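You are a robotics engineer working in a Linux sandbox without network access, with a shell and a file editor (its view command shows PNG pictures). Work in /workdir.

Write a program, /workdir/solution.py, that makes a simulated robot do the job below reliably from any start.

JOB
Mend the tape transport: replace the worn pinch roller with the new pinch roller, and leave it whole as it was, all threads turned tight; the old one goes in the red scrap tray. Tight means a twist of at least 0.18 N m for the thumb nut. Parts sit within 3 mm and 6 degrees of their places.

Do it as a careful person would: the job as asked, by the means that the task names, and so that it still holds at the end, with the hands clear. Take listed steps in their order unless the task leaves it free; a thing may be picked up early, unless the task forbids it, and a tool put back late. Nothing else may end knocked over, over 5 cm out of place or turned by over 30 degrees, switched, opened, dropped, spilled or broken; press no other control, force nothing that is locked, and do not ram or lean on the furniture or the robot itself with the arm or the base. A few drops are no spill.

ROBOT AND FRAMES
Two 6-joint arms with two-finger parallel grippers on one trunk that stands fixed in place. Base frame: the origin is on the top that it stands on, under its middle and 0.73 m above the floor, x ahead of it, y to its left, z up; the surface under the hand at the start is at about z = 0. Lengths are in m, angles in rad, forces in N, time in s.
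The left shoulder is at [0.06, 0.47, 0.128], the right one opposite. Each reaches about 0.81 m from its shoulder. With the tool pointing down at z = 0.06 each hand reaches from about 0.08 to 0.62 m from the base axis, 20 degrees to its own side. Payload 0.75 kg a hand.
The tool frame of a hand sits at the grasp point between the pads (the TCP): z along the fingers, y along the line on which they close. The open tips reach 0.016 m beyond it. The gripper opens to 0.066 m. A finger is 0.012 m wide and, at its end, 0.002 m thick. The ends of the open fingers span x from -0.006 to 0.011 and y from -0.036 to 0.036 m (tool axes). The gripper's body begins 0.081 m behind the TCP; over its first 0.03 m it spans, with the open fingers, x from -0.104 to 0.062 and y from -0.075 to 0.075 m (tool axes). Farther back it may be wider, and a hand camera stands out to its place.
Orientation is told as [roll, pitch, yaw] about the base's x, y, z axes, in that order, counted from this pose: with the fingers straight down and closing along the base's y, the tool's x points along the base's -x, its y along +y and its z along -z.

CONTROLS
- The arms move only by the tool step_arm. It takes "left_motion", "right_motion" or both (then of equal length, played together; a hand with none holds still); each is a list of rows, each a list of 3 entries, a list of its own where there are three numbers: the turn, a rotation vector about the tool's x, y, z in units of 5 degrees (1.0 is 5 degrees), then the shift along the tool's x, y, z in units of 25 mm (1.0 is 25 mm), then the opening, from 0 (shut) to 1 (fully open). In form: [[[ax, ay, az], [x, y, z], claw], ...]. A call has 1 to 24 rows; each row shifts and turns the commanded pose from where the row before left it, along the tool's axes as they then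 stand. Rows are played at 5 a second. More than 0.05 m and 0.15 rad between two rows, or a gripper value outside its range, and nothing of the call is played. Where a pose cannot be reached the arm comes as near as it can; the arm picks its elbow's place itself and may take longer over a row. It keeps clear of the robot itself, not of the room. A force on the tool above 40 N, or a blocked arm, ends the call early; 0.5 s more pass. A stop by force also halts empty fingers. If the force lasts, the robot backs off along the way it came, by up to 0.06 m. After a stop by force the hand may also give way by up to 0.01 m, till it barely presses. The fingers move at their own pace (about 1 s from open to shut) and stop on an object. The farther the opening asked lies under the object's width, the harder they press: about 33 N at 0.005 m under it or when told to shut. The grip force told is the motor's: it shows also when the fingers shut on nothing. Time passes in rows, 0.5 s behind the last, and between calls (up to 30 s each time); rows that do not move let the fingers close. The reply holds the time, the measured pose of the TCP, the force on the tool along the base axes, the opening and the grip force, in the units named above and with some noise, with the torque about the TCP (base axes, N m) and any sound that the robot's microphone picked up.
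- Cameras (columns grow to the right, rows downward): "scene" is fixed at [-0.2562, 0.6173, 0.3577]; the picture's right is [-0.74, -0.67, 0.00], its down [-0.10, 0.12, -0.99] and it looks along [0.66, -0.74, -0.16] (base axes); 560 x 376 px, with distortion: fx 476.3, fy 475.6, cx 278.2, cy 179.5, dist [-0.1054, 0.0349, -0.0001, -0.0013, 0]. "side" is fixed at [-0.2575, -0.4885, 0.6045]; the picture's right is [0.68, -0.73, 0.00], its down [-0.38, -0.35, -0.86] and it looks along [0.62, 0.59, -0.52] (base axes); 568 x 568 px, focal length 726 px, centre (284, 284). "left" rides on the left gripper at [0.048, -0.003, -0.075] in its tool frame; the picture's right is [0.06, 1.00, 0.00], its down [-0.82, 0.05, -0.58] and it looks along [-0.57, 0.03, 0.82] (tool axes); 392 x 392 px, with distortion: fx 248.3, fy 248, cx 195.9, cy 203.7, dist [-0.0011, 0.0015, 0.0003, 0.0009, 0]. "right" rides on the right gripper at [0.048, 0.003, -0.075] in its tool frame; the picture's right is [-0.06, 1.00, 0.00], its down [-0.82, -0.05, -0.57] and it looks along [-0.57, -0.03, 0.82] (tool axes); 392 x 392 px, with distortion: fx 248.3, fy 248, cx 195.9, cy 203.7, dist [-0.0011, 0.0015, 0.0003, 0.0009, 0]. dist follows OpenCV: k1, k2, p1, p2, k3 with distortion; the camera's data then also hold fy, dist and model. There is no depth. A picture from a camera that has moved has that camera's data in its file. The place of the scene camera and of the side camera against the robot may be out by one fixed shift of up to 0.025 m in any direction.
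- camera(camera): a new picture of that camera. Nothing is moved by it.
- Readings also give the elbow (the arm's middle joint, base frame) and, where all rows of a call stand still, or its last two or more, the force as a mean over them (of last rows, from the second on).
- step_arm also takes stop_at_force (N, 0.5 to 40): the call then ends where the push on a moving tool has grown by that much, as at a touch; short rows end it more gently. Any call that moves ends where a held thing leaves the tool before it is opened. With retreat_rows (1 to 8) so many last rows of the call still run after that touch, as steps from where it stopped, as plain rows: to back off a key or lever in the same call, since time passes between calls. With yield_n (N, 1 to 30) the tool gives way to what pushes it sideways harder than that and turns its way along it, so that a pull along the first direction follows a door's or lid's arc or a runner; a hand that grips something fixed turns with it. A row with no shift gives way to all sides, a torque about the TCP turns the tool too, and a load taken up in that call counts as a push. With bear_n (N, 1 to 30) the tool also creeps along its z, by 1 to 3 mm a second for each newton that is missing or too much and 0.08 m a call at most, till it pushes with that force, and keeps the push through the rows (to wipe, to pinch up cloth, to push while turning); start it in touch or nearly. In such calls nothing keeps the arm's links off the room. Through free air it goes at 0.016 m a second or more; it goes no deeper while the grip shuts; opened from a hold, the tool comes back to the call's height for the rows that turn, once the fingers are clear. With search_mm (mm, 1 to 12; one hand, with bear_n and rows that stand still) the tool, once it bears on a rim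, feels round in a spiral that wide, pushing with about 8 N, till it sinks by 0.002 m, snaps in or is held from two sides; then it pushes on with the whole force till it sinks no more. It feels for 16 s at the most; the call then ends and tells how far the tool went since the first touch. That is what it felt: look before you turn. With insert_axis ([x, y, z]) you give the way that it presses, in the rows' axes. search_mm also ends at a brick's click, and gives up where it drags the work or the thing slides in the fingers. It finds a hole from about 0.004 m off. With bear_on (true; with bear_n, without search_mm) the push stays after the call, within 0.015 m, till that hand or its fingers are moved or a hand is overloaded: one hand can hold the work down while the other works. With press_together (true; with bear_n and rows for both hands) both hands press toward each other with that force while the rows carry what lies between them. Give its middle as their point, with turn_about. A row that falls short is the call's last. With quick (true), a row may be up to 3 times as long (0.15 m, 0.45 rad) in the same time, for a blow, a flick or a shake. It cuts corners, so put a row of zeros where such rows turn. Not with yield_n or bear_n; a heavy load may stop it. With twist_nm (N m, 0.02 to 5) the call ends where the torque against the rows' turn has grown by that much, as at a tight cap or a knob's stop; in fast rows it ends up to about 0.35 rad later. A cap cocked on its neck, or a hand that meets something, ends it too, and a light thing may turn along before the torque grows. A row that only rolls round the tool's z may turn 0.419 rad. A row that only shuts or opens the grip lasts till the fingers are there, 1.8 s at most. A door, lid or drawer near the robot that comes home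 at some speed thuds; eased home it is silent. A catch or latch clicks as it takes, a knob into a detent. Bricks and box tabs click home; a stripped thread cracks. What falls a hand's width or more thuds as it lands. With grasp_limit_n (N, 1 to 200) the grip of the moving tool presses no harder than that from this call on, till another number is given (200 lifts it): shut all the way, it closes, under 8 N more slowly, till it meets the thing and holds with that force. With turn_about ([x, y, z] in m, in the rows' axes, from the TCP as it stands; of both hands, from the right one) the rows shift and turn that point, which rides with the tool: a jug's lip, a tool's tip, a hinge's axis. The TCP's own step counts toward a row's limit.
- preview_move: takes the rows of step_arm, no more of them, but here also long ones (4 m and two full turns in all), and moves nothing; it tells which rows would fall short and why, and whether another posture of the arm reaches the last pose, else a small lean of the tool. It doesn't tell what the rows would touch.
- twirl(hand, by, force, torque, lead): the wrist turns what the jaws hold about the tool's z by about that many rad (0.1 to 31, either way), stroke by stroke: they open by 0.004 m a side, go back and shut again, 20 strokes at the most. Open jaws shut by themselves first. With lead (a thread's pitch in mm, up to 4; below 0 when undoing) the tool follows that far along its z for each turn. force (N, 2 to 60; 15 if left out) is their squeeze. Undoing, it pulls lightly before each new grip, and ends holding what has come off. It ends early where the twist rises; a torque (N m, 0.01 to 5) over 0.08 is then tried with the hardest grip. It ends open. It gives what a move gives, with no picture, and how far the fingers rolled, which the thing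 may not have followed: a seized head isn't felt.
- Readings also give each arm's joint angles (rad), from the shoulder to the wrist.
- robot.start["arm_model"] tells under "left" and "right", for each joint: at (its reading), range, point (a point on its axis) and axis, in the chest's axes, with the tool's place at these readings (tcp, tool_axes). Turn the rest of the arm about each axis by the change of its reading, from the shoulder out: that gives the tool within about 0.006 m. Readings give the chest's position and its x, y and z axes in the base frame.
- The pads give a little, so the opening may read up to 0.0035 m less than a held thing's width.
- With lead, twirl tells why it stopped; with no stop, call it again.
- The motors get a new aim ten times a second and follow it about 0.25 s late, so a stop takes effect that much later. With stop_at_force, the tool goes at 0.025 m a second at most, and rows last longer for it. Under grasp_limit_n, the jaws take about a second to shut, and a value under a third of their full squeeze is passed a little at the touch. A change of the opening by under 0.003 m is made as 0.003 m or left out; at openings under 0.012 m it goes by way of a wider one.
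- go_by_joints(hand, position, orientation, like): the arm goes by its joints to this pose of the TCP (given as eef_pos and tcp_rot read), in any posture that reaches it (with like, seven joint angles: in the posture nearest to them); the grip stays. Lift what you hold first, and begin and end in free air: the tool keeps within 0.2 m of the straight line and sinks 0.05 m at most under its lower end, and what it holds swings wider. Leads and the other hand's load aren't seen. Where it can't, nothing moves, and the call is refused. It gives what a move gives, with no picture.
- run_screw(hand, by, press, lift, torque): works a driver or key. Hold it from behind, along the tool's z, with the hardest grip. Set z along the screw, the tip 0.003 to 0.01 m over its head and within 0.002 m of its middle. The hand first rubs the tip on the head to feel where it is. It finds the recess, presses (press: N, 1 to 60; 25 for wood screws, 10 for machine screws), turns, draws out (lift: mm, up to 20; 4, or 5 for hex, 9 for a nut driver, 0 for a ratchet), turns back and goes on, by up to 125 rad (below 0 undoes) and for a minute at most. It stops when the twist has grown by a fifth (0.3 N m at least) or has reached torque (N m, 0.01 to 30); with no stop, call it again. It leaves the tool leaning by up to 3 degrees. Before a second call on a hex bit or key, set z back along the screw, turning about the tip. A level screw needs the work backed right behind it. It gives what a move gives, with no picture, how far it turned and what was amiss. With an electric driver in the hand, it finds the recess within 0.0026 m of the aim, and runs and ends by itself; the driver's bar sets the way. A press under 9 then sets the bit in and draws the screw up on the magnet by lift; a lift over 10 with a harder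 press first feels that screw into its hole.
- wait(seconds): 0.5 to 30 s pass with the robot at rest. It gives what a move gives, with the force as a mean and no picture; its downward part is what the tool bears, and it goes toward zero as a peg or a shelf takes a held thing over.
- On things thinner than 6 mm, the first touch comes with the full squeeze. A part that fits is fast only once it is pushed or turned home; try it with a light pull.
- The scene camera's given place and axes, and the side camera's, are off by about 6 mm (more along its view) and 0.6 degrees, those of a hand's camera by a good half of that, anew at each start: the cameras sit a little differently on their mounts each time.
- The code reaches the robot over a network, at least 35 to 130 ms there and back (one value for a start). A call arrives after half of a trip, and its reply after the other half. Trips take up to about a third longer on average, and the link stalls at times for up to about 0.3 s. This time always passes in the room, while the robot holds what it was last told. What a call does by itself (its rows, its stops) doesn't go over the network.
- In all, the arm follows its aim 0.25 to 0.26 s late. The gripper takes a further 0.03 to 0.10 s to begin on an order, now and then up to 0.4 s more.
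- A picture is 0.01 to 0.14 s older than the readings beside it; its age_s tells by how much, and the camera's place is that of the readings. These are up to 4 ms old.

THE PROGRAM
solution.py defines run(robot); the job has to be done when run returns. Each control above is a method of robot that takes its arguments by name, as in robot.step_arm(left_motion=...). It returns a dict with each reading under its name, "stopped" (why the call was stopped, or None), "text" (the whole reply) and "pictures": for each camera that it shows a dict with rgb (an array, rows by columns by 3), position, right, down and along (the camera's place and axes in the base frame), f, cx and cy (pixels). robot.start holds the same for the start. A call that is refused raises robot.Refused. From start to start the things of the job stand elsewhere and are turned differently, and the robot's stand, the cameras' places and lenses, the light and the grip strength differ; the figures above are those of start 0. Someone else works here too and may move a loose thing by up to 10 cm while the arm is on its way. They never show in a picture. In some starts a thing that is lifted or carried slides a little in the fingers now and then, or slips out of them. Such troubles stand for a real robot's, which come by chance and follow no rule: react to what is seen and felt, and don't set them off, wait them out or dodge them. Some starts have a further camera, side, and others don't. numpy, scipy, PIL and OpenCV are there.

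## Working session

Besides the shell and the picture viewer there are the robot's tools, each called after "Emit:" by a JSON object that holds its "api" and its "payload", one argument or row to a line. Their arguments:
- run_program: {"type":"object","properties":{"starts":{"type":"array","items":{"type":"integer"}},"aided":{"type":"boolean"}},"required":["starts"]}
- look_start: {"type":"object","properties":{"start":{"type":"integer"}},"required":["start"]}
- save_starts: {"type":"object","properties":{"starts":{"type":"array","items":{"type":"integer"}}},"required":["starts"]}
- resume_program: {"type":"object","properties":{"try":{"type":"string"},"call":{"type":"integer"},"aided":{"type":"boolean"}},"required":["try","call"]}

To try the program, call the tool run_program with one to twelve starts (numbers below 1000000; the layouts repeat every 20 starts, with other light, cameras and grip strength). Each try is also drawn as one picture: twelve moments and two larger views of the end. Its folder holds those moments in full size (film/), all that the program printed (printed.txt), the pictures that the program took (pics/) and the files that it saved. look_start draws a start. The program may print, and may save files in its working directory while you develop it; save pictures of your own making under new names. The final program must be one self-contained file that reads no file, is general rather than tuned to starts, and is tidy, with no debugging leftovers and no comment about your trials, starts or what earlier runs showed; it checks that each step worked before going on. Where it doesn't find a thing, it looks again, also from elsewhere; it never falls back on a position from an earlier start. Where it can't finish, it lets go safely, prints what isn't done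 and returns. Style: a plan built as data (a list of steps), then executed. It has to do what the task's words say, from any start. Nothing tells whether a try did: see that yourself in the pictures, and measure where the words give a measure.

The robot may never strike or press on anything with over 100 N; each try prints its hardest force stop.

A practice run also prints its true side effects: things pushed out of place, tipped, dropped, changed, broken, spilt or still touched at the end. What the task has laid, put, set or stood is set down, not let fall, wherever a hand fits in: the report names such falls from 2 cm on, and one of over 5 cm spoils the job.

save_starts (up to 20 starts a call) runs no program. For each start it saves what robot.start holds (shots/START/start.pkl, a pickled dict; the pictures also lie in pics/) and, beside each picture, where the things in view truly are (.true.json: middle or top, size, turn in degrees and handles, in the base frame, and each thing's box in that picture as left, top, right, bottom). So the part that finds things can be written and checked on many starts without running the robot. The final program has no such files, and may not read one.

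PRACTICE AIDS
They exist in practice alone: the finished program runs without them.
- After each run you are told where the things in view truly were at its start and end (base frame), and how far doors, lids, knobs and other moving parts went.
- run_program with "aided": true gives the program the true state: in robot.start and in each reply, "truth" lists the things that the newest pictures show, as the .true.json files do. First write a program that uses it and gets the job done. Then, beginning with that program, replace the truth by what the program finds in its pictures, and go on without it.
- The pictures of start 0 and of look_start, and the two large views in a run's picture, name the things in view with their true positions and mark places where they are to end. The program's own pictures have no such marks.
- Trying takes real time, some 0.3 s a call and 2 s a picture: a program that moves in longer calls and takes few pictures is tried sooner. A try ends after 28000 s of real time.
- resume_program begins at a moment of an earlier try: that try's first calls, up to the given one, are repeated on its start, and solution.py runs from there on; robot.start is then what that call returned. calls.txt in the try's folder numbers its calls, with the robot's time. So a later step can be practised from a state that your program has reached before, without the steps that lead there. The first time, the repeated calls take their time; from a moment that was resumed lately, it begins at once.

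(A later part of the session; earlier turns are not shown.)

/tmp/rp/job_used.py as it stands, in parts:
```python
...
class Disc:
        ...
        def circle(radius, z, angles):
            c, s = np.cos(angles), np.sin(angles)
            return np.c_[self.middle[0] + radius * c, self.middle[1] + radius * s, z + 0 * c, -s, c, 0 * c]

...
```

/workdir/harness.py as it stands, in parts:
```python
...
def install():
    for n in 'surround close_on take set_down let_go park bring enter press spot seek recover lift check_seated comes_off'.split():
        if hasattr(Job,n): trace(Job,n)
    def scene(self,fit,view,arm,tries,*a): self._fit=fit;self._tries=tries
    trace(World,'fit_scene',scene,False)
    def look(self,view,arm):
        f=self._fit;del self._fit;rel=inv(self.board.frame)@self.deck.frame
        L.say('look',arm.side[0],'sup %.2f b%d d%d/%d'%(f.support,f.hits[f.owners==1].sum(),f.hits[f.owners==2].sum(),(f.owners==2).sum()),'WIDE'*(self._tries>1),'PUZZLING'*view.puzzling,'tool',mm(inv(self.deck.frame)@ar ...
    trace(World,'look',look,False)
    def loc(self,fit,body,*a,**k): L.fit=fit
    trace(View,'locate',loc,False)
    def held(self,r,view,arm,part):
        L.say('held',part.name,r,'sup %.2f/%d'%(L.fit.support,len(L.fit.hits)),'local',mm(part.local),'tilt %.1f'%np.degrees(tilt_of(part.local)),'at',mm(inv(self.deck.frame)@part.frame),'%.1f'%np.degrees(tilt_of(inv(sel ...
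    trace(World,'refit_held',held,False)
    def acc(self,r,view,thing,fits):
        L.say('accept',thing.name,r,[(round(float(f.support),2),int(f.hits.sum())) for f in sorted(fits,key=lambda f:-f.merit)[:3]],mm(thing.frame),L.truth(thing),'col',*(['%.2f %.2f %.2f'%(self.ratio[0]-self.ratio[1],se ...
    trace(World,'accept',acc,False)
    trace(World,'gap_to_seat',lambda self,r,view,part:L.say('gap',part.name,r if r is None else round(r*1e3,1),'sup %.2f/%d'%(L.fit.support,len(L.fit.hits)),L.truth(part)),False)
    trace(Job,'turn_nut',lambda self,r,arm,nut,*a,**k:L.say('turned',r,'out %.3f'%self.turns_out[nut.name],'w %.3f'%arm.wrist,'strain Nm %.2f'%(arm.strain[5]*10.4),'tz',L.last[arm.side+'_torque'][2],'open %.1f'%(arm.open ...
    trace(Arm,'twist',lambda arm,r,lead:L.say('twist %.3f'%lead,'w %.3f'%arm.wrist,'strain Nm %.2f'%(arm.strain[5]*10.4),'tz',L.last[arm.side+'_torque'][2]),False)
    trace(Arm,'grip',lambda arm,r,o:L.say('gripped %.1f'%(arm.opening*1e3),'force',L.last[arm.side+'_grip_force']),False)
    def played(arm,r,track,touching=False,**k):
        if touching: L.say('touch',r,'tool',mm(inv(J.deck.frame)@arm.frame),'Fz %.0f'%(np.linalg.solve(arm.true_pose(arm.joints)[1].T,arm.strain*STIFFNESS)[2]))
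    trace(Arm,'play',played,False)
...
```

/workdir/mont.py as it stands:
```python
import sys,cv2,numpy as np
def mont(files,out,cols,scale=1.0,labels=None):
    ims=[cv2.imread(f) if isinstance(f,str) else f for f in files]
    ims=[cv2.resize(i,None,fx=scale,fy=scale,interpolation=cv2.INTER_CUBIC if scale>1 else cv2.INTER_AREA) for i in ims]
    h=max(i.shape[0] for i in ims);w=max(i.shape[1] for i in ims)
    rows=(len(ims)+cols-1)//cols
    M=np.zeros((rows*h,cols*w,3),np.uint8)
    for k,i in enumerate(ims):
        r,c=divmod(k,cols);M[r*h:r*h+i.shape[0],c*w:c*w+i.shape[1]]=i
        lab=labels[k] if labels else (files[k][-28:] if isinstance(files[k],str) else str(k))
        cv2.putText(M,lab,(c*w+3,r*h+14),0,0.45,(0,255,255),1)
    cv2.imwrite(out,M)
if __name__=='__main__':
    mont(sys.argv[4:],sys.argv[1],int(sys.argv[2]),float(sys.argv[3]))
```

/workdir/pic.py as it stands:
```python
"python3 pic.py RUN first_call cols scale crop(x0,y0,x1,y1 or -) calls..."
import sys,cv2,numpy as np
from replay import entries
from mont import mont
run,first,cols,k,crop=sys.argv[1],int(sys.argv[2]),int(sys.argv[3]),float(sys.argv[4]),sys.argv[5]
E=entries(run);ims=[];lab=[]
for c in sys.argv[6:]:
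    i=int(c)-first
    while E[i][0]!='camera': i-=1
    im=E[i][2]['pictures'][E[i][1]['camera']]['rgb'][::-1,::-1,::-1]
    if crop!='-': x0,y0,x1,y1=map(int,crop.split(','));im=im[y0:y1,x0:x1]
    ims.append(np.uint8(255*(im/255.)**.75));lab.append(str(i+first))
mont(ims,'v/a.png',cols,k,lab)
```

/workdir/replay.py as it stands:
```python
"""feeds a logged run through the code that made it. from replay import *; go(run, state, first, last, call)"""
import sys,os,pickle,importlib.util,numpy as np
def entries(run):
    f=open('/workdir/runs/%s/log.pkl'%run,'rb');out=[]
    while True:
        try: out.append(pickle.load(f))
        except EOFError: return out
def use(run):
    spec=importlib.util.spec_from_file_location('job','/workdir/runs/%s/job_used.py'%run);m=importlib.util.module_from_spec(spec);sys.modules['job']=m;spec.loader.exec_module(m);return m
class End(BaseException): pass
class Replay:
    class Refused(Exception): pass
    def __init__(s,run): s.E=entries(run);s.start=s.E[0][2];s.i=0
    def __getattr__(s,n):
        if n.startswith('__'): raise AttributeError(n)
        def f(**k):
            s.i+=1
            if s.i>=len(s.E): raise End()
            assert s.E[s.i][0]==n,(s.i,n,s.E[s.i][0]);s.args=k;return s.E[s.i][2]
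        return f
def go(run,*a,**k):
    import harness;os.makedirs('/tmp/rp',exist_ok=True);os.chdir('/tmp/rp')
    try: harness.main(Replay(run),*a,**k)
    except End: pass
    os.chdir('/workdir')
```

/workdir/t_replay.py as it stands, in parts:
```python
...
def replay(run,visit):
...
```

```bash
cd /workdir; cat > /tmp/c.py <<'EOF'
import sys;sys.path.insert(0,'/workdir')
import replay
for run,cs,side in (('013_start11',(60,61,62,74,75,76),'left'),('013_start3',(684,685,686,687),'left'),('013_start18',(676,677,678,679),'right')):
    E=replay.entries(run)
    for c in cs:
        r=E[c][2];print(run,c,len(E[c][1].get(side+'_motion',[])),r.get(side+'_gripper_width'),r.get(side+'_grip_force'),r.get(side+'_eef_pos'),r.get(side+'_tcp_rot'),r.get(side+'_contact_force'),r.get(side+'_torque'))
EOF
python3 /tmp/c.py; for s in 0 2 3 5 7 8 18; do echo "### $s"; awk '/STEP 2[013]|STEP 2[24]/{print} /turned|twist|!! st|TROUBLE|gap/{if(on) print} /STEP 20/{on=1}' runs/013_start$s/log.txt | grep -v 'reach' | awk '/turned/{if($6>0.3) next} {print}' | sed 's/the commanded pose.*//; s/strain Nm//' | cut -c1-110; done | head -190
```

```text
013_start11 60 1 0.0371 0.0 [0.3362, 0.2723, 0.1278] [-0.018, -0.005, 2.76] [0.4, -0.6, 6.0] [0.19, 0.31, 0.05]
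013_start11 61 16 0.0249 29.7 [0.337, 0.2725, 0.1267] [-0.012, -0.011, 2.25] [-0.2, 0.3, 4.8] [-0.06, 0.08, 0.03]
013_start11 62 3 0.0368 0.1 [0.3366, 0.272, 0.1267] [-0.011, -0.01, 2.255] [-1.6, 0.7, 4.0] [-0.09, -0.21, 0.0]
013_start11 74 1 0.0368 0.1 [0.3374, 0.273, 0.1267] [-0.021, -0.005, 2.756] [-0.7, 3.5, 6.8] [-0.35, -0.19, -0.05]
013_start11 75 16 0.0249 32.8 [0.3362, 0.2725, 0.1267] [-0.018, -0.017, 2.245] [3.5, -0.2, 10.5] [0.05, 0.49, -0.1]
013_start11 76 3 0.0362 0.2 [0.3395, 0.2758, 0.1268] [-0.023, -0.014, 2.257] [3.5, 3.9, 9.5] [-0.1, 0.12, -0.01]
013_start3 684 3 0.0262 31.9 [0.3268, 0.1718, 0.1351] [-0.138, -0.086, -1.299] [-4.2, 3.6, -4.5] [-0.3, -0.11, 0.39]
013_start3 685 24 0.0228 17.9 [0.3344, 0.1778, 0.1349] [0.005, -0.146, -2.314] [6.2, 2.3, 0.0] [0.18, 0.28, 0.14]
013_start3 686 1 0.0224 17.1 [0.3348, 0.1779, 0.1348] [0.014, -0.145, -2.358] [3.7, 4.8, -3.3] [0.16, 0.33, 0.22]
013_start3 687 3 0.0343 0.1 [0.336, 0.1786, 0.1352] [0.014, -0.141, -2.36] [1.3, -0.6, -4.4] [-0.11, -0.31, 0.05]
013_start18 676 24 0.0268 33.7 [0.3284, -0.0387, 0.1292] [0.016, 0.024, -0.488] [-1.1, -0.6, 0.2] [-0.47, 0.18, 0.38]
013_start18 677 1 0.0264 32.2 [0.328, -0.0382, 0.1291] [0.016, 0.026, -0.551] [-2.9, -3.0, -2.4] [-0.39, 0.23, 0.16]
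013_start18 678 24 0.0209 4.8 [0.3284, -0.0292, 0.1318] [0.011, 0.061, -1.431] [5.5, 9.4, 6.0] [-0.18, 0.04, -0.01]
013_start18 679 2 0.0329 0.2 [0.3283, -0.0293, 0.1316] [0.009, 0.061, -1.431] [4.6, 8.9, 4.0] [-0.36, 0.1, -0.01]
### 0
c569 t741  === STEP 20 start_nut right nut
c608 t794  === STEP 21 tighten right nut
c637 t852  twist -0.030 w 1.630  -0.18 tz 0.12
c638 t853  twist -0.030 w 1.616  -0.16 tz 0.09
c639 t854  twist -0.030 w 1.603  -0.18 tz 0.09
c640 t856  twist -0.030 w 1.591  -0.19 tz 0.06
c641 t857  twist -0.030 w 1.577  -0.17 tz 0.1
c642 t858  twist -0.030 w 1.563  -0.16 tz 0.03
c643 t859  twist -0.030 w 1.551  -0.19 tz 0.05
c644 t860  twist -0.030 w 1.537  -0.17 tz 0.05
c645 t862  twist -0.030 w 1.525  -0.18 tz 0.03
c646 t863  twist -0.030 w 1.516  -0.22 tz 0.1
c647 t864  twist -0.030 w 1.503  -0.18 tz 0.04
c648 t865  twist -0.030 w 1.493  -0.21 tz 0.08
c650 t872  turned True out 0.267 w 0.433  -0.24 tz 0.04 open 26.1
c651 t873  twist -0.030 w 0.420  -0.18 tz 0.07
c652 t874  twist -0.030 w 0.410  -0.21 tz 0.09
c653 t875  twist -0.030 w 0.400  -0.20 tz 0.04
c654 t876  twist -0.030 w 0.387  -0.18 tz 0.1
c655 t878  twist -0.030 w 0.377  -0.21 tz 0.1
c656 t879  twist -0.030 w 0.366  -0.20 tz 0.1
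c657 t880  twist -0.030 w 0.354  -0.19 tz 0.1
c658 t881  twist -0.030 w 0.343  -0.20 tz 0.0
c659 t882  twist -0.030 w 0.332  -0.19 tz 0.17
c660 t884  twist -0.030 w 0.323  -0.22 tz 0.08
c661 t885  twist -0.030 w 0.312  -0.20 tz 0.06
c662 t886  twist -0.030 w 0.301  -0.20 tz 0.13
c664 t892  turned True out 0.102 w -0.736  -0.48 tz 0.49 open 26.2
c665 t894  twist -0.030 w -0.742  -0.25 tz 0.18
c666 t895  twist -0.030 w -0.742  -0.31 tz 0.17
c669 t898   gap right nut 0.1 sup 0.93/69 (333 8 foot 111 yaw -79 tilt 0)
c669 t898  === STEP 22 start_nut left nut
c718 t961  === STEP 23 tighten left nut
c726 t982    !! stopped in row 15 (left hand): the torque grew by the amount asked; 
c743 t1021  turned True out 0.263 w -0.042  -0.13 tz 0.08 open 26.1
c745 t1027  turned True out 0.096 w -1.091  -0.35 tz 0.39 open 26.2
c746 t1028  twist -0.030 w -1.096  -0.26 tz 0.3
c747 t1029  twist -0.030 w -1.100  -0.27 tz 0.24
c748 t1030  twist -0.030 w -1.104  -0.26 tz 0.3
c749 t1032  twist -0.030 w -1.107  -0.29 tz 0.29
c752 t1035   gap left nut 0.3 sup 0.97/69 (334 173 foot 111 yaw -90 tilt 0)
c752 t1035  === STEP 24 clear_hands
### 2
c511 t714  === STEP 20 start_nut right nut
c547 t764  === STEP 21 tighten right nut
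c575 t826  turned True out 0.260 w 0.606  0.11 tz 0.07 open 26.3
c577 t832  turned True out 0.093 w -0.441  0.37 tz 0.53 open 26.3
c578 t833  twist -0.030 w -0.448  0.24 tz 0.3
c579 t834  twist -0.030 w -0.451  0.28 tz 0.32
c580 t835  twist -0.030 w -0.455  0.27 tz 0.27
c581 t836  twist -0.030 w -0.460  0.26 tz 0.31
c582 t838  twist -0.030 w -0.463  0.28 tz 0.28
c583 t839  twist -0.030 w -0.469  0.25 tz 0.33
c584 t840  twist -0.030 w -0.472  0.28 tz 0.32
c585 t841  twist -0.030 w -0.477  0.26 tz 0.34
c586 t842  twist -0.030 w -0.481  0.27 tz 0.29
c587 t843  twist -0.030 w -0.485  0.27 tz 0.27
c588 t844  twist -0.030 w -0.490  0.26 tz 0.28
c589 t846  twist -0.030 w -0.492  0.29 tz 0.25
c592 t848   gap right nut -0.8 sup 0.94/69 (334 -42 foot 111 yaw 137 tilt 0)
c592 t848  === STEP 22 start_nut left nut
c624 t893  === STEP 23 tighten left nut
c660 t962  turned True out 0.262 w 0.559  -0.13 tz 0.07 open 26.0
c662 t969  turned True out 0.094 w -0.498  -0.27 tz 0.18 open 26.0
c663 t971  twist -0.030 w -0.500  -0.28 tz 0.18
c666 t974   gap left nut 0.1 sup 0.99/69 (333 122 foot 111 yaw -95 tilt 0)
c666 t974  === STEP 24 clear_hands
### 3
c510 t691  === STEP 20 start_nut right nut
c546 t741  === STEP 21 tighten right nut
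c579 t803    !! stopped in row 5 (left hand): the torque grew by the amount asked; 
c580 t804  twist -0.030 w 1.622  -0.18 tz 0.13
c581 t805  twist -0.030 w 1.608  -0.17 tz 0.13
c582 t807  twist -0.030 w 1.596  -0.19 tz 0.15
c583 t808  twist -0.030 w 1.582  -0.17 tz 0.16
c584 t809  twist -0.030 w 1.570  -0.19 tz 0.14
c585 t810  twist -0.030 w 1.556  -0.17 tz 0.17
c586 t811  twist -0.030 w 1.543  -0.17 tz 0.16
c587 t813  twist -0.030 w 1.528  -0.16 tz 0.0
c588 t814  twist -0.030 w 1.514  -0.17 tz 0.14
c589 t815  twist -0.030 w 1.501  -0.17 tz 0.16
c590 t816  twist -0.030 w 1.489  -0.19 tz 0.13
c591 t817  twist -0.030 w 1.475  -0.17 tz 0.18
c593 t824  turned True out 0.258 w 0.412  -0.20 tz 0.06 open 26.2
c594 t825  twist -0.030 w 0.401  -0.20 tz 0.11
c595 t826  twist -0.030 w 0.391  -0.21 tz 0.12
c596 t828  twist -0.030 w 0.380  -0.19 tz 0.14
c597 t829  twist -0.030 w 0.365  -0.16 tz 0.08
c598 t830  twist -0.030 w 0.355  -0.21 tz 0.11
c599 t831  twist -0.030 w 0.345  -0.21 tz 0.09
c600 t832  twist -0.030 w 0.332  -0.18 tz 0.08
c601 t833  twist -0.030 w 0.320  -0.18 tz -0.02
c602 t835  twist -0.030 w 0.306  -0.16 tz 0.1
c603 t836  twist -0.030 w 0.297  -0.22 tz 0.09
c604 t837  twist -0.030 w 0.284  -0.18 tz -0.01
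c605 t838  twist -0.030 w 0.275  -0.22 tz 0.12
c607 t844  turned True out 0.091 w -0.775  -0.34 tz 0.23 open 26.2
c608 t846  twist -0.030 w -0.777  -0.28 tz 0.14
c611 t849   gap right nut -0.4 sup 0.93/69 (334 6 foot 111 yaw -81 tilt 0)
c611 t849  === STEP 22 start_nut left nut
c646 t898  === STEP 23 tighten left nut
c670 t961  turned True out 0.257 w 0.591  -0.03 tz 0.05 open 26.2
c672 t969  turned True out 0.087 w -0.474  -0.18 tz 0.3 open 26.2
c673 t970  twist -0.030 w -0.485  -0.19 tz 0.31
c674 t972  twist -0.030 w -0.496  -0.20 tz 0.32
c675 t973  twist -0.030 w -0.506  -0.20 tz 0.31
c676 t974  twist -0.030 w -0.517  -0.20 tz 0.38
c677 t975  twist -0.030 w -0.526  -0.22 tz 0.34
c678 t976  twist -0.030 w -0.536  -0.21 tz 0.36
c679 t978  twist -0.030 w -0.547  -0.19 tz 0.39
c680 t979  twist -0.030 w -0.556  -0.21 tz 0.2
c681 t980  twist -0.030 w -0.566  -0.21 tz 0.38
c682 t981  twist -0.030 w -0.575  -0.23 tz 0.3
c683 t982  twist -0.030 w -0.583  -0.23 tz 0.28
c684 t984  twist -0.030 w -0.591  -0.22 tz 0.39
c686 t990   TROUBLE the fingers lost the left nut
c700 t1009  turned True out 0.087 w 2.899  -0.02 tz 0.03 open 26.2
c701 t1010    !! stopped in row 5 (left hand): the torque grew by the amount asked; 
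c701 t1010  turned False out 0.082 w 2.867  0.00 tz -0.2 open 26.2
c702 t1012  twist -0.030 w 2.870  -0.34 tz 0.22
c705 t1015   gap left nut 0.1 sup 0.96/69 (334 170 foot 111 yaw -131 tilt 0)
c705 t1015  === STEP 24 clear_hands
### 5
c430 t622  === STEP 20 start_nut right nut
c470 t676  === STEP 21 tighten right nut
c500 t735  twist -0.030 w 1.691  -0.31 tz 0.06
c503 t738   gap right nut 0.3 sup 0.99/69 (334 108 foot 111 yaw 28 tilt 0)
c503 t738  === STEP 22 start_nut left nut
c542 t789  === STEP 23 tighten left nut
c570 t850  turned True out 0.260 w 0.575  -0.02 tz 0.01 open 26.9
c571 t857    !! stopped in row 22 (left hand): the torque grew by the amount asked; 
c571 t857  turned False out 0.116 w -0.328  0.00 tz -0.11 open 26.9
c572 t858  twist -0.030 w -0.334  -0.25 tz 0.18
c573 t860  twist -0.030 w -0.341  -0.24 tz 0.17
c574 t861  twist -0.030 w -0.349  -0.23 tz 0.17
c575 t862  twist -0.030 w -0.354  -0.26 tz 0.19
c576 t863  twist -0.030 w -0.358  -0.27 tz 0.15
c577 t864  twist -0.030 w -0.365  -0.24 tz 0.21
c578 t866  twist -0.030 w -0.374  -0.23 tz 0.2
c579 t867  twist -0.030 w -0.374  -0.31 tz 0.21
c582 t870   gap left nut 0.2 sup 0.97/69 (332 273 foot 111 yaw -117 tilt 0)
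c582 t870  === STEP 24 clear_hands
### 7
c635 t820  === STEP 20 start_nut right nut
c650 t837      !! stopped in row 6 (right hand): the held thing left the tool; 
c650 t837     TROUBLE the right nut slipped out of the fingers
c732 t926  === STEP 21 tighten right nut
c760 t988  turned True out 0.260 w 0.578  0.10 tz 0.07 open 26.2
c762 t996  turned True out 0.090 w -0.493  0.13 tz 0.21 open 26.2
c764 t1003   TROUBLE the fingers lost the right nut
c786 t1026  turned True out 0.089 w 2.896  -0.01 tz -0.06 open 26.5
c787 t1028    !! stopped in row 5 (right hand): the torque grew by the amount asked; 
c787 t1028  turned False out 0.075 w 2.809  0.00 tz -0.36 open 26.2
c788 t1029  twist -0.030 w 2.811  0.33 tz 0.15
c791 t1032   gap right nut 0.4 sup 0.96/69 (341 -11 foot 111 yaw 143 tilt 0)
c791 t1032  === STEP 22 start_nut left nut
c808 t1055    !! stopped in row 6 (left hand): the held thing left the tool; 
c808 t1055   TROUBLE the left nut slipped out of the fingers
c874 t1108     TROUBLE the fingers missed the left nut
c938 t1160     TROUBLE the fingers missed the left nut
c1002 t1212     TROUBLE the fingers missed the left nut
c1066 t1264     TROUBLE the fingers missed the left nut
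### 8
c487 t671  === STEP 20 start_nut right nut
c527 t724  === STEP 21 tighten right nut
c553 t784  turned True out 0.260 w 0.582  -0.08 tz 0.1 open 26.2
c555 t791  turned True out 0.093 w -0.467  -0.35 tz 0.45 open 26.4
c556 t792  twist -0.030 w -0.474  -0.24 tz 0.33
c557 t793  twist -0.030 w -0.479  -0.26 tz 0.28
c558 t794  twist -0.030 w -0.483  -0.27 tz 0.29
c559 t795  twist -0.030 w -0.487  -0.27 tz 0.34
c560 t796  twist -0.030 w -0.491  -0.27 tz 0.31
c561 t798  twist -0.030 w -0.497  -0.25 tz 0.35
c562 t799  twist -0.030 w -0.502  -0.26 tz 0.32
c563 t800  twist -0.030 w -0.508  -0.25 tz 0.29
c564 t801  twist -0.030 w -0.511  -0.28 tz 0.28
c567 t804   gap right nut 0.0 sup 0.97/69 (331 58 foot 111 yaw -98 tilt 0)
c567 t804  === STEP 22 start_nut left nut
c602 t852  === STEP 23 tighten left nut
c628 t910  turned True out 0.261 w 0.601  -0.15 tz 0.06 open 26.2
c630 t916  turned True out 0.096 w -0.436  -0.47 tz 0.46 open 26.4
c631 t917  twist -0.030 w -0.444  -0.22 tz 0.2
c632 t918  twist -0.030 w -0.448  -0.27 tz 0.29
c633 t920  twist -0.030 w -0.449  -0.31 tz 0.24
c636 t923   gap left nut -0.2 sup 0.99/69 (333 222 foot 111 yaw -111 tilt 0)
c636 t923  === STEP 24 clear_hands
### 18
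c592 t800  === STEP 20 start_nut right nut
c637 t860  === STEP 21 tighten right nut
```

```bash
cd /workdir; cat > /tmp/b.py <<'EOF'
import pickle,numpy as np,cv2
np.set_printoptions(precision=1,suppress=True,linewidth=220)
D=pickle.load(open('/tmp/D013.pkl','rb'));K=np.array([43,265,227,10.4,37,10.4])
ims=[]
for key in [(0,'left'),(3,'left'),(18,'left'),(2,'right')]:
  L=D[key]
  for j in range(6):
    im=np.full((260,260,3),255,np.uint8);cv2.line(im,(0,130),(260,130),(200,200,200));cv2.line(im,(130,0),(130,260),(200,200,200));cv2.line(im,(0,260),(260,0),(220,220,220))
    for a,d in zip(L,L[1:]):
        if d['bad'] or a['bad']: continue
        f=lambda d:((d['Q'][-1]-d['q'])[j]*1e3,-(d['J'].T@np.r_[d['F'],d['T']])[j]/K[j]*1e3)
        if np.abs(d['q']-a['q'])[:5].max()>.1 or (j<5 and abs(d['q'][5]-a['q'][5])>.1): continue
        x,y=np.array(f(d))-f(a)
        cv2.circle(im,(int(130+x*3),int(130-y*3)),2,(0,0,255) if abs(d['q'][5]-a['q'][5])<.1 else (255,0,0),-1)
    cv2.putText(im,'%s j%d'%(key,j),(3,15),0,.5,(0,0,0));ims.append(im)
cv2.imwrite('v/a.png',np.vstack([np.hstack(ims[i:i+6]) for i in range(0,len(ims),6)]))
EOF
python3 /tmp/b.py
```

```text
(no output)
```

View /workdir/v/a.png

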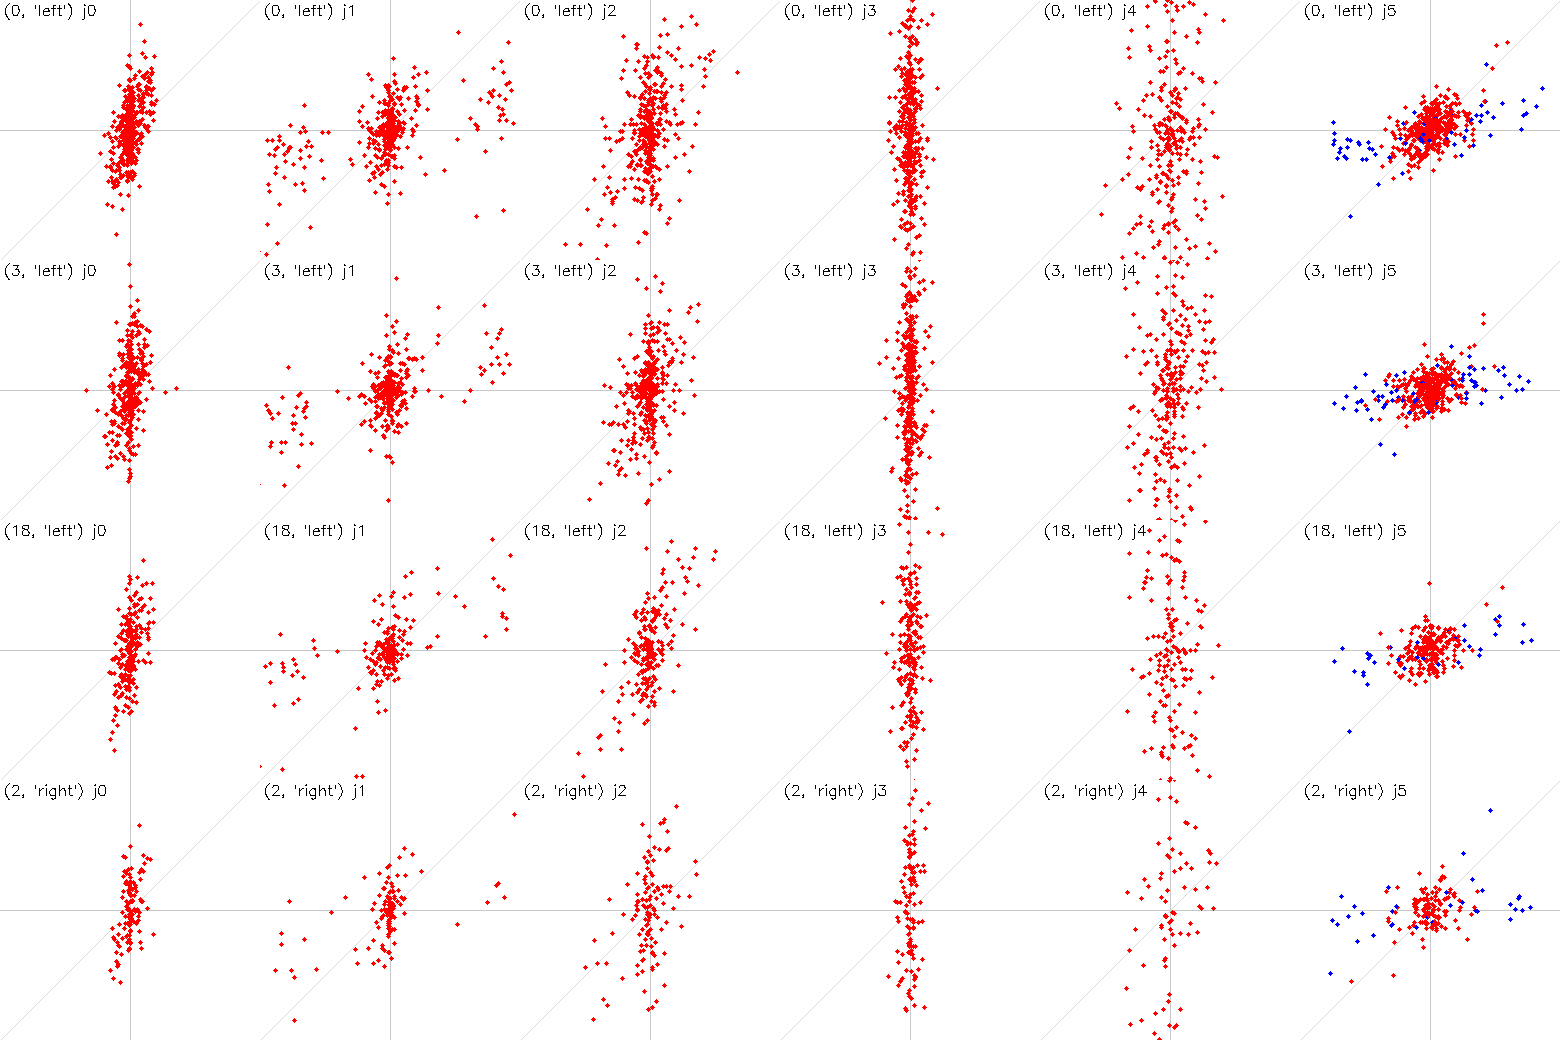

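```bash
cd /workdir; cat > /tmp/c.py <<'EOF'
import sys;sys.path.insert(0,'/workdir')
import replay
E=replay.entries('013_start8')
for t in E[0][2]['truth']: print({k:v for k,v in t.items() if k not in('box',)})
print(E[631][2]['text'])
print(E[631][2].keys())
EOF
python3 /tmp/c.py | cut -c1-260; tail -5 runs/013_start8/printed.txt; tail -3 runs/013_start8/calls.txt
```

```text
{'name': 'tape guide', 'centre': [0.335, 0.222, 0.063], 'size': [0.022, 0.021, 0.036], 'yaw': -90.0, 'tilt': 0, 'foot_top_z': [0.045, 0.081]}
{'name': 'tape guide', 'centre': [0.335, 0.058, 0.063], 'size': [0.022, 0.021, 0.036], 'yaw': -90.0, 'tilt': 0, 'foot_top_z': [0.045, 0.081]}
{'name': 'new pinch roller', 'centre': [0.232, -0.111, 0.017], 'size': [0.034, 0.034, 0.016], 'yaw': -5.0, 'tilt': 0, 'foot_top_z': [0.009, 0.025]}
{'name': 'roller cap', 'centre': [0.321, 0.112, 0.07], 'size': [0.024, 0.024, 0.011], 'yaw': -90.0, 'tilt': 0, 'foot_top_z': [0.065, 0.076]}
{'name': 'head shield', 'centre': [0.335, 0.14, 0.088], 'size': [0.2, 0.052, 0.015], 'yaw': -90.0, 'tilt': 0, 'foot_top_z': [0.081, 0.096]}
{'name': 'head cover', 'centre': [0.335, 0.14, 0.105], 'size': [0.208, 0.056, 0.012], 'yaw': -90.0, 'tilt': 0, 'foot_top_z': [0.099, 0.111]}
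{'name': 'thumb nut', 'centre': [0.335, 0.222, 0.118], 'size': [0.028, 0.028, 0.014], 'yaw': -90.0, 'tilt': 0, 'foot_top_z': [0.111, 0.125]}
{'name': 'thumb nut', 'centre': [0.335, 0.058, 0.118], 'size': [0.028, 0.028, 0.014], 'yaw': -90.0, 'tilt': 0, 'foot_top_z': [0.111, 0.125]}
{'name': 'worn pinch roller', 'centre': [0.321, 0.112, 0.056], 'size': [0.034, 0.034, 0.016], 'yaw': -90.0, 'tilt': 0, 'foot_top_z': [0.048, 0.064]}
{'name': 'scrap', 'top': [0.43, -0.125, 0.013], 'size': [0.079, 0.079], 'yaw': -90.0}
{'name': 'tape transport', 'centre': [0.335, 0.14, 0.066], 'size': [0.24, 0.15, 0.113], 'yaw': -90.0, 'tilt': 0, 'foot_top_z': [0.009, 0.122]}
{'name': 'tape transport work board', 'centre': [0.335, 0.14, 0.005], 'size': [0.66, 0.32, 0.009], 'yaw': -90.0, 'tilt': 0, 'foot_top_z': [0.0, 0.009]}
{'name': 'red scrap tray', 'centre': [0.43, -0.125, 0.02], 'size': [0.085, 0.085, 0.022], 'yaw': -90.0, 'tilt': 0, 'foot_top_z': [0.009, 0.031]}
{'name': 'tape transport leaflet', 'centre': [0.605, 0.14, 0.133], 'size': [0.42, 0.193, 0.265], 'yaw': -90.0, 'tilt': 0, 'foot_top_z': [0.0, 0.265]}
{'name': 'yellow choir t-shirt', 'centre': [0.28, -0.404, 0.033], 'corners': [[0.375, -0.423, 0.019], [0.206, -0.305, 0.006], [0.18, -0.355, 0.001], [0.308, -0.516, 0.006]], 'top_z': 0.115, 'own_corners': [[0.214, -0.407, 0.002], [0.27, -0.409, 0.001], [0.308,
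t: 917.2
left_eef_pos: [0.3354, 0.2244, 0.1291]
left_tcp_rot: [0.016, -0.004, -1.183]
left_contact_force: [1.2, 0.0, 0.3]
left_mean force: [2.06, -1.43, 0.04]
left_torque: [0.11, -0.06, 0.2]
left_gripper_width: 0.0264
left_grip_force: 30.8
left_joint angles: [0.737, 0.075, 0.0, 1.815, -0.014, 1.243, -0.443]
left_elbow: [0.121, 0.4151, 0.423]
right_eef_pos: [0.2622, -0.3422, 0.246]
right_tcp_rot: [-0.039, 0.004, 0.072]
right_contact_force: [-0.5, 0.0, -0.6]
right_mean force: [-0.08, -0.08, -0.03]
right_torque: [0.01, 0.02, 0.04]
right_gripper_width: 0.066
right_grip_force: 0.1
right_joint angles: [0.59, -0.379, 0.0, 1.894, -0.031, 1.649, 0.517]
right_elbow: [0.0141, -0.5009, 0.4293]
left joints allow a turn about the tool's z of: [2.443, -3.491]
chest position: [-0.0, -0.0002, 0.128]
chest axes: [[1.0, 0.0, -0.0001], [0.0, 1.0, 0.0], [0.0001, 0.0, 1.0]]
stops so far: 1, the hardest at 40 N
dict_keys(['stopped', 'text', 't', 'left_eef_pos', 'left_tcp_rot', 'left_contact_force', 'left_mean force', 'left_torque', 'left_gripper_width', 'left_grip_force', 'left_joint angles', 'left_elbow', 'right_eef_pos', 'right_tcp_rot', 'right_contact_force', 'rig
DONE
635 922.8 s step_arm
636 922.8 s camera
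637 926.1 s step_arm
```

```bash
cd /workdir; awk '{n=substr($1,2)+0} n>=276 && n<=312' runs/013_start11/log.txt | grep -v touch| cut -c1-170; echo; awk '{n=substr($1,2)+0} n>=296 && n<=332' runs/013_start13/log.txt | cut -c1-170; python3 pic.py 013_start11 0 4 1 - 288 292 296 305
```

```text
c276 t436   !! heard: pop
c280 t441  lift L worn roller True
c282 t443   look l sup 0.89 b10 d56/64   tool [ -9.3 -27.7 101.5] w0.88 deck [ 0.  -0.4] 0.1 (335 189 foot 9 yaw -90 tilt 0)
c282 t443   held worn roller True sup 0.99/77 local [ 4.7  0.  19.5] tilt 0.7 at [-13.9 -27.6  82. ] 0.7 open 32.8 (322 162 foot 82 yaw -90 tilt 1)
c282 t443  park L worn roller .
c282 t443   set_down L worn roller .
c284 t448    look l sup 0.58 b14 d0/0   tool [-124.6 -187.9   38.6] w1.28 deck [ 0.  -0.4] 0.1 (335 189 foot 9 yaw -90 tilt 0)
c284 t448    held worn roller True sup 0.99/77 local [ 4.7  0.  19.5] tilt 0.7 at [-129.3 -187.6   19.1] 1.4 open 32.8 (206 1 foot 18 yaw -90 tilt 1)
c287 t451    let_go L worn roller board
c290 t455    look l sup 1.00 b41 d29/29   tool [-120.5 -190.2   69.5] w1.26 deck [ 0.2 -0.2] 0.1 (335 189 foot 9 yaw -90 tilt 0)
c290 t455    accept worn roller True [(0.88, 61)] [210.8  -0.2   8.6] (210 0 foot 9 yaw -91 tilt 0) col 0.10 -0.02 -1.51
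c290 t455  spot L cap
c292 t456   look l sup 0.99 b59 d112/114   tool [-124.2 -188.8   95.8] w1.27 deck [0.5 0.3] -0.1 (335 189 foot 9 yaw -90 tilt 0)
c292 t456   accept cap True [(0.94, 48)] [210.7  -0.4  25. ] (210 0 foot 25 yaw -90 tilt 0) col -0.09 0.05 -2.02
c292 t456  === STEP 12 put_on new roller
c292 t456  bring new roller .
c292 t456   spot L new roller
c294 t457    look l sup 0.94 b37 d151/161   tool [-198.5 -191.9   78.8] w1.43 deck [0.4 0.6] -0.1 (335 189 foot 9 yaw -90 tilt 0)
c294 t457    accept new roller False [(0.67, 63)] [138.7  -0.9  -0.3] (138 -1 foot 0 yaw 106 tilt 0) col
c294 t457    accept new roller False [(0.67, 63)] [138.7  -0.9  -0.3] (138 -1 foot 0 yaw 106 tilt 0) col
c294 t457    accept new roller True [(1.0, 54), (0.67, 63), (0.44, 34)] [210.9   0.1   8.5] (138 -1 foot 0 yaw 106 tilt 0) col 0.01 0.10 -0.54
c294 t457   take L new roller
c294 t457    surround L new roller 0.003
c296 t459     look l sup 0.97 b37 d34/35   tool [-120.8 -188.4   52.7] w1.28 deck [0.5 0.6] -0.2 (335 189 foot 9 yaw -90 tilt 0)
c296 t459     accept new roller False [(0.92, 48)] [210.9   0.1   8.5] (138 -1 foot 0 yaw 106 tilt 0) col 0.09 -0.04 -1.77
c296 t459     accept new roller False [(0.92, 48)] [210.9   0.1   8.5] (138 -1 foot 0 yaw 106 tilt 0) col 0.09 -0.04 -1.77
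c296 t459     TROUBLE the new roller is not where it was
c296 t459  recover
c299 t465   look l sup 0.99 b80 d140/142   tool [-120.2 -191.9  176.4] w1.27 deck [1.  0.4] -0.3 (335 189 foot 9 yaw -90 tilt 0)
c299 t465  bring new roller .
c299 t465   spot L new roller
c301 t467    look l sup 0.99 b59 d114/115   tool [-126.9 -190.9   93.1] w1.28 deck [1.1 0.8] -0.3 (335 189 foot 9 yaw -90 tilt 0)
c301 t467    accept new roller False [(0.86, 51)] [210.9   0.    8.6] (138 -1 foot 0 yaw 106 tilt 0) col 0.09 -0.07 -1.57
c301 t467    accept new roller False [(0.88, 52)] [210.9   0.    8.6] (138 -1 foot 0 yaw 106 tilt 0) col 0.09 -0.08 -1.57
c301 t467    accept new roller False [(0.86, 51), (0.26, 20), (0.17, 15)] [210.9   0.    8.6] (138 -1 foot 0 yaw 106 tilt 0) col 0.09 -0.10 -1.57
c301 t467    seek new roller .
c303 t469     look l sup 0.94 b82 d244/258   tool [-159.3 -190.   169.9] w1.34 deck [0.9 0.8] -0.3 (335 189 foot 9 yaw -90 tilt 0)
c303 t469     accept new roller True [(1.0, 68), (0.95, 62), (0.58, 49)] [138.5  -0.3  -0.2] (138 -1 foot 0 yaw 106 tilt 0) col -0.02 0.32 -1.46
c303 t469   take L new roller
c303 t469    surround L new roller 0.003
c305 t472     look l sup 0.78 b6 d23/25   tool [-195.5 -190.9   44.6] w1.43 deck [0.8 0.7] -0.2 (335 189 foot 9 yaw -90 tilt 0)
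c305 t472     accept new roller False [(0.54, 51)] [138.4  -0.4  -0.2] (138 -1 foot 0 yaw 106 tilt 0) col
c305 t472     accept new roller False [(0.54, 51)] [138.4  -0.4  -0.2] (138 -1 foot 0 yaw 106 tilt 0) col
c305 t472     TROUBLE the new roller is not where it was
c305 t472  recover
c308 t478   look l sup 0.85 b55 d255/273   tool [-196.3 -192.6  177.5] w1.43 deck [0.2 0.8] -0.2 (335 189 foot 9 yaw -90 tilt 0)
c308 t478  bring new roller .
c308 t478   spot L new roller
c310 t480    look l sup 0.94 b37 d154/164   tool [-197.8 -190.9   80.9] w1.42 deck [0.3 1. ] -0.1 (335 189 foot 9 yaw -90 tilt 0)
c310 t480    accept new roller False [(0.71, 67)] [138.5  -0.5  -0.2] (138 -1 foot 0 yaw 106 tilt 0) col
c310 t480    accept new roller False [(0.71, 67)] [138.5  -0.5  -0.2] (138 -1 foot 0 yaw 106 tilt 0) col
c310 t480    accept new roller True [(1.0, 51), (0.7, 66), (0.39, 31)] [210.9   0.1   8.7] (138 -1 foot 0 yaw 106 tilt 0) col 0.02 0.09 -0.53
c310 t480   take L new roller
c310 t480    surround L new roller 0.003
c312 t482     look l sup 0.93 b36 d21/23   tool [-121.5 -190.3   51.3] w1.28 deck [0.3 0.9] -0.2 (335 189 foot 9 yaw -90 tilt 0)
c312 t482     accept new roller False [(0.86, 44)] [210.9   0.1   8.7] (138 -1 foot 0 yaw 106 tilt 0) col 0.09 -0.05 -1.79
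c312 t482     accept new roller False [(0.86, 44)] [210.9   0.1   8.7] (138 -1 foot 0 yaw 106 tilt 0) col 0.09 -0.05 -1.79
c312 t482     TROUBLE the new roller is not where it was
c312 t482  recover

c297 t473   touch True tool [-11.7 -28.   82.6] Fz -15
c298 t473   look l sup 0.92 b9 d26/29   tool [-11.4 -28.   82.6] w1.01 deck [-1.2  0.1] -0.3 (334 90 foot 9 yaw -90 tilt 0)
c298 t473   held new roller True sup 0.95/66 local [ 3.3  0.2 17.8] tilt 0.5 at [-14.7 -27.8  64.8] 0.2 open 32.5 (319 62 foot 64 yaw 67 tilt 1)
c301 t476   look l sup 0.89 b9 d31/36   tool [-10.3 -28.1  85.5] w1.01 deck [-1.2  0.1] -0.3 (334 90 foot 9 yaw -90 tilt 0)
c301 t476   held new roller True sup 0.97/66 local [ 3.3  0.2 17.8] tilt 0.5 at [-13.7 -27.9  67.7] 0.3 open 32.5 (320 62 foot 67 yaw 67 tilt 1)
c302 t479   touch True tool [-10.8 -27.9  74.4] Fz -6
c303 t479   look l sup 0.94 b9 d20/22   tool [-10.4 -27.7  74.1] w1.01 deck [-1.3  0. ] -0.4 (334 90 foot 9 yaw -90 tilt 0)
c303 t479   held new roller True sup 0.94/66 local [ 3.3  0.2 17.6] tilt 0.6 at [-13.8 -27.5  56.5] 0.2 open 32.5 (320 63 foot 56 yaw 67 tilt 1)
c304 t481  touch True tool [-10.6 -28.7  66.1] Fz -10
c305 t481  look l sup 0.95 b9 d12/13   tool [-10.4 -28.8  65.6] w1.02 deck [-1.2  0.1] -0.4 (334 90 foot 9 yaw -90 tilt 0)
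c305 t481  held new roller True sup 0.92/66 local [ 3.3  0.2 17.6] tilt 1.0 at [-13.7 -28.6  48.1] 0.8 open 32.5 (320 62 foot 48 yaw 68 tilt 0)
c305 t481  let_go L new roller tape transport
c306 t483   touch True tool [-10.5 -28.8  66. ] Fz -9
c307 t484  check_seated L new roller 0.0025
c308 t484   look l sup 0.83 b13 d89/110   tool [-10.9 -28.8 105.7] w1.02 deck [-1.1  0.1] -0.4 (334 90 foot 9 yaw -90 tilt 0)
c308 t484   gap new roller 0.1 sup 0.91/94 (320 62 foot 48 yaw 67 tilt 0)
c308 t484  === STEP 13 put_on cap
c308 t484  bring cap .
c308 t484   spot L cap
c310 t489    look l sup 0.89 b62 d218/252   tool [-123.9  -88.6   95.6] w1.29 deck [-0.8  0.1] -0.5 (334 90 foot 9 yaw -90 tilt 0)
c310 t489    accept cap True [(0.87, 33)] [208.5   2.6  24. ] (208 1 foot 25 yaw -90 tilt 0) col 0.06 0.11 -2.32
c310 t489   take L cap
c310 t489    surround L cap 0.0025
c312 t493     look l sup 0.86 b27 d15/22   tool [-124.7  -93.2   60.6] w-0.54 deck [-0.6  0.1] -0.4 (334 90 foot 9 yaw -90 tilt 0)
c312 t493     accept cap True [(0.87, 33)] [206.9   1.3  23.8] (208 1 foot 25 yaw -90 tilt 0) col -0.12 0.03 -1.44
c317 t498     look l sup 0.91 b26 d14/18   tool [-127.9  -90.6   42.8] w-0.54 deck [-0.7  0.1] -0.4 (334 90 foot 9 yaw -90 tilt 0)
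c322 t502    close_on L cap
c323 t503      touch True tool [-126.5  -94.1   45.5] Fz 5
c323 t503     gripped 22.6 force 33.2
c323 t503    lift L cap False
c325 t505     look l sup 0.85 b24 d22/30   tool [-127.8  -92.9   69.8] w-0.53 deck [-0.6  0.1] -0.3 (334 90 foot 9 yaw -90 tilt 0)
c325 t505     held cap True sup 0.94/33 local [ 5.2  0.  22.7] tilt 1.3 at [-126.4  -88.2   47.1] 0.6 open 22.6 (208 3 foot 49 yaw -90 tilt 0)
c325 t505  enter L cap
c328 t512   look l sup 0.81 b7 d80/101   tool [ -9.  -28.8 109.2] w1.03 deck [-0.7  0.1] -0.3 (334 90 foot 9 yaw -90 tilt 0)
c328 t512   held cap True sup 0.94/33 local [ 4.8  0.2 24.1] tilt 1.5 at [-13.3 -28.4  85. ] 0.2 open 22.6 (319 62 foot 89 yaw 14 tilt 0)
c328 t512   TROUBLE the cap does not go on
c328 t512  recover
c330 t516   look l sup 0.79 b7 d285/361   tool [ -8.3 -28.6 180. ] w1.02 deck [-1.1  0.1] -0.3 (334 90 foot 9 yaw -90 tilt 0)
c330 t516   held cap True sup 0.91/33 local [ 4.8  0.1 23.8] tilt 1.5 at [-12.6 -28.3 156.1] 0.3 open 22.6 (320 62 foot 159 yaw 14 tilt 0)
c330 t516  bring cap .
c330 t516   take L cap
c330 t516  enter L cap
c332 t518   look l sup 0.79 b7 d61/79   tool [-10.9 -28.  103.8] w1.03 deck [-1.1  0.1] -0.4 (334 90 foot 9 yaw -90 tilt 0)
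c332 t518   held cap True sup 0.97/33 local [ 4.8  0.2 24.2] tilt 1.6 at [-15.3 -27.4  79.6] 0.7 open 22.6 (317 63 foot 83 yaw 14 tilt 0)
c332 t518   TROUBLE the cap does not go on
c332 t518  recover
```

View /workdir/v/a.png

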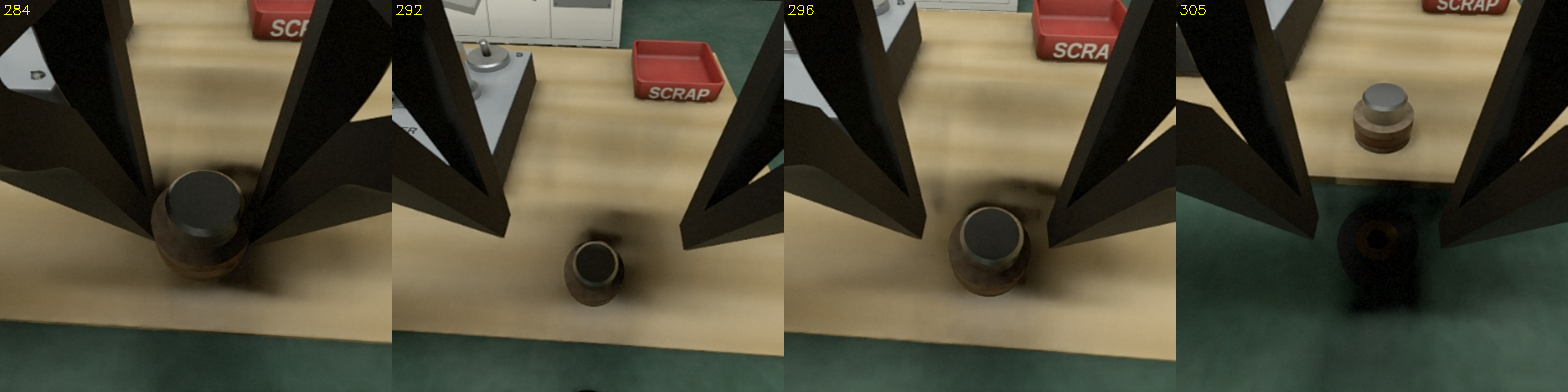

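```bash
cd /workdir; awk '{n=substr($1,2)+0} (n>=636 && n<=700) || (n>=794 && n<=815)' runs/013_start7/log.txt | grep -v 'touch\|  look '| cut -c1-190; grep held runs/013_start7/log.txt | awk '{print $1,$4,$5}' FS=' ' >/dev/null; python3 pic.py 013_start7 0 4 1 - 649 653 655 657 807 811 813 815
```

```text
c638 t826    accept right nut True [(0.94, 65)] [ 209.1 -208.4    7.9] (207 -211 foot 9 yaw 172 tilt 0) col 0.19 -0.95 -1.82
c638 t826   take R right nut
c638 t826    surround R right nut 0.003
c640 t827     accept right nut True [(0.9, 62)] [ 209.1 -208.4    8.1] (207 -211 foot 9 yaw 172 tilt 0) col 0.30 -0.87 -2.12
c648 t834    close_on R right nut
c649 t835     gripped 26.9 force 30.8
c649 t835    lift R right nut False
c650 t837      !! stopped in row 6 (right hand): the held thing left the tool; the commanded pose is now the measured one
c650 t837     TROUBLE the right nut slipped out of the fingers
c650 t837  recover
c653 t842  bring right nut .
c653 t842   spot R right nut
c655 t845    accept right nut True [(0.97, 67)] [ 208.3 -211.     7.8] (206 -213 foot 9 yaw 174 tilt 0) col 0.22 -0.98 -1.93
c655 t845   take R right nut
c655 t845    surround R right nut 0.003
c657 t846     accept right nut True [(0.94, 65)] [ 208.2 -211.     8. ] (206 -213 foot 9 yaw 174 tilt 0) col 0.29 -0.88 -2.11
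c665 t852    close_on R right nut
c666 t854     gripped 26.5 force 31.2
c666 t854    lift R right nut False
c668 t856     held right nut True sup 0.98/44 local [ 2.5 -0.1 18.1] tilt 0.3 at [-166.6 -265.1   33.9] 0.9 open 26.5 (204 -215 foot 33 yaw 176 tilt 0)
c668 t856  enter R right nut
c670 t861   held right nut True sup 1.00/44 local [ 2.5 -0.2 18. ] tilt 0.3 at [  2.5 -83.5 132.5] 1.0 open 26.5 (343 -12 foot 132 yaw -176 tilt 1)
c672 t862   held right nut True sup 0.98/44 local [ 2.4 -0.1 18. ] tilt 0.9 at [  0.4 -81.5 118.7] 1.1 open 26.5 (340 -10 foot 118 yaw -176 tilt 3)
c678 t866   held right nut True sup 1.00/44 local [ 2.4 -0.1 18.3] tilt 1.3 at [ -0.1 -81.5 126.7] 0.7 open 26.5 (340 -11 foot 126 yaw -176 tilt 2)
c685 t873   held right nut True sup 1.00/44 local [ 2.4 -0.2 18.2] tilt 1.8 at [  1.  -80.7 121.6] 0.7 open 26.5 (341 -10 foot 121 yaw -175 tilt 1)
c688 t875   held right nut True sup 0.93/44 local [ 2.4 -0.2 18.2] tilt 2.2 at [ -1.  -83.1 123.7] 0.7 open 26.5 (339 -12 foot 123 yaw -175 tilt 2)
c695 t882   held right nut True sup 0.95/44 local [ 2.6 -0.2 18.1] tilt 2.6 at [  0.6 -83.2 122. ] 0.3 open 26.5 (341 -12 foot 122 yaw -175 tilt 1)
c698 t885   held right nut True sup 1.00/44 local [ 2.7 -0.2 18. ] tilt 2.8 at [  1.6 -84.  122.5] 0.5 open 26.5 (342 -13 foot 122 yaw -176 tilt 1)
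c795 t1042    accept left nut True [(0.96, 66)] [205.  392.6   8.4] (208 390 foot 9 yaw -76 tilt 0) col 0.18 -0.95 -1.68
c795 t1042   take L left nut
c795 t1042    surround L left nut 0.003
c797 t1043     accept left nut True [(0.97, 67)] [205.3 392.6   8.5] (208 390 foot 9 yaw -76 tilt 0) col 0.28 -0.76 -2.31
c804 t1050    close_on L left nut
c805 t1051     gripped 26.9 force 30.9
c805 t1051    lift L left nut False
c807 t1053     held left nut True sup 1.00/47 local [ 4.3  0.1 20. ] tilt 0.3 at [-69.8 332.   34.1] 0.6 open 26.9 (210 389 foot 33 yaw -76 tilt 1)
c807 t1053  enter L left nut
c808 t1055    !! stopped in row 6 (left hand): the held thing left the tool; the commanded pose is now the measured one
c808 t1055   TROUBLE the left nut slipped out of the fingers
c808 t1055  recover
c811 t1058  bring left nut .
c811 t1058   spot L left nut
c813 t1061    accept left nut False [(0.0, 0)] [206.7 389.7   8. ] (203 433 foot -1 yaw 102 tilt 159) col
c813 t1061    accept left nut False [(0.0, 0)] [206.7 389.7   8. ] (203 433 foot -1 yaw 102 tilt 159) col
c813 t1061    accept left nut False [(0.65, 36), (0.51, 22), (0.42, 30)] [206.7 389.7   8. ] (203 433 foot -1 yaw 102 tilt 159) col
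c813 t1061    seek left nut .
c815 t1063     accept left nut True [(0.89, 63), (0.69, 44), (0.37, 22)] [198.6 429.6   5.3] (203 433 foot -1 yaw 102 tilt 159) col 0.41 -0.98 -2.01
c815 t1063   take L left nut
c815 t1063    surround L left nut 0.003
```

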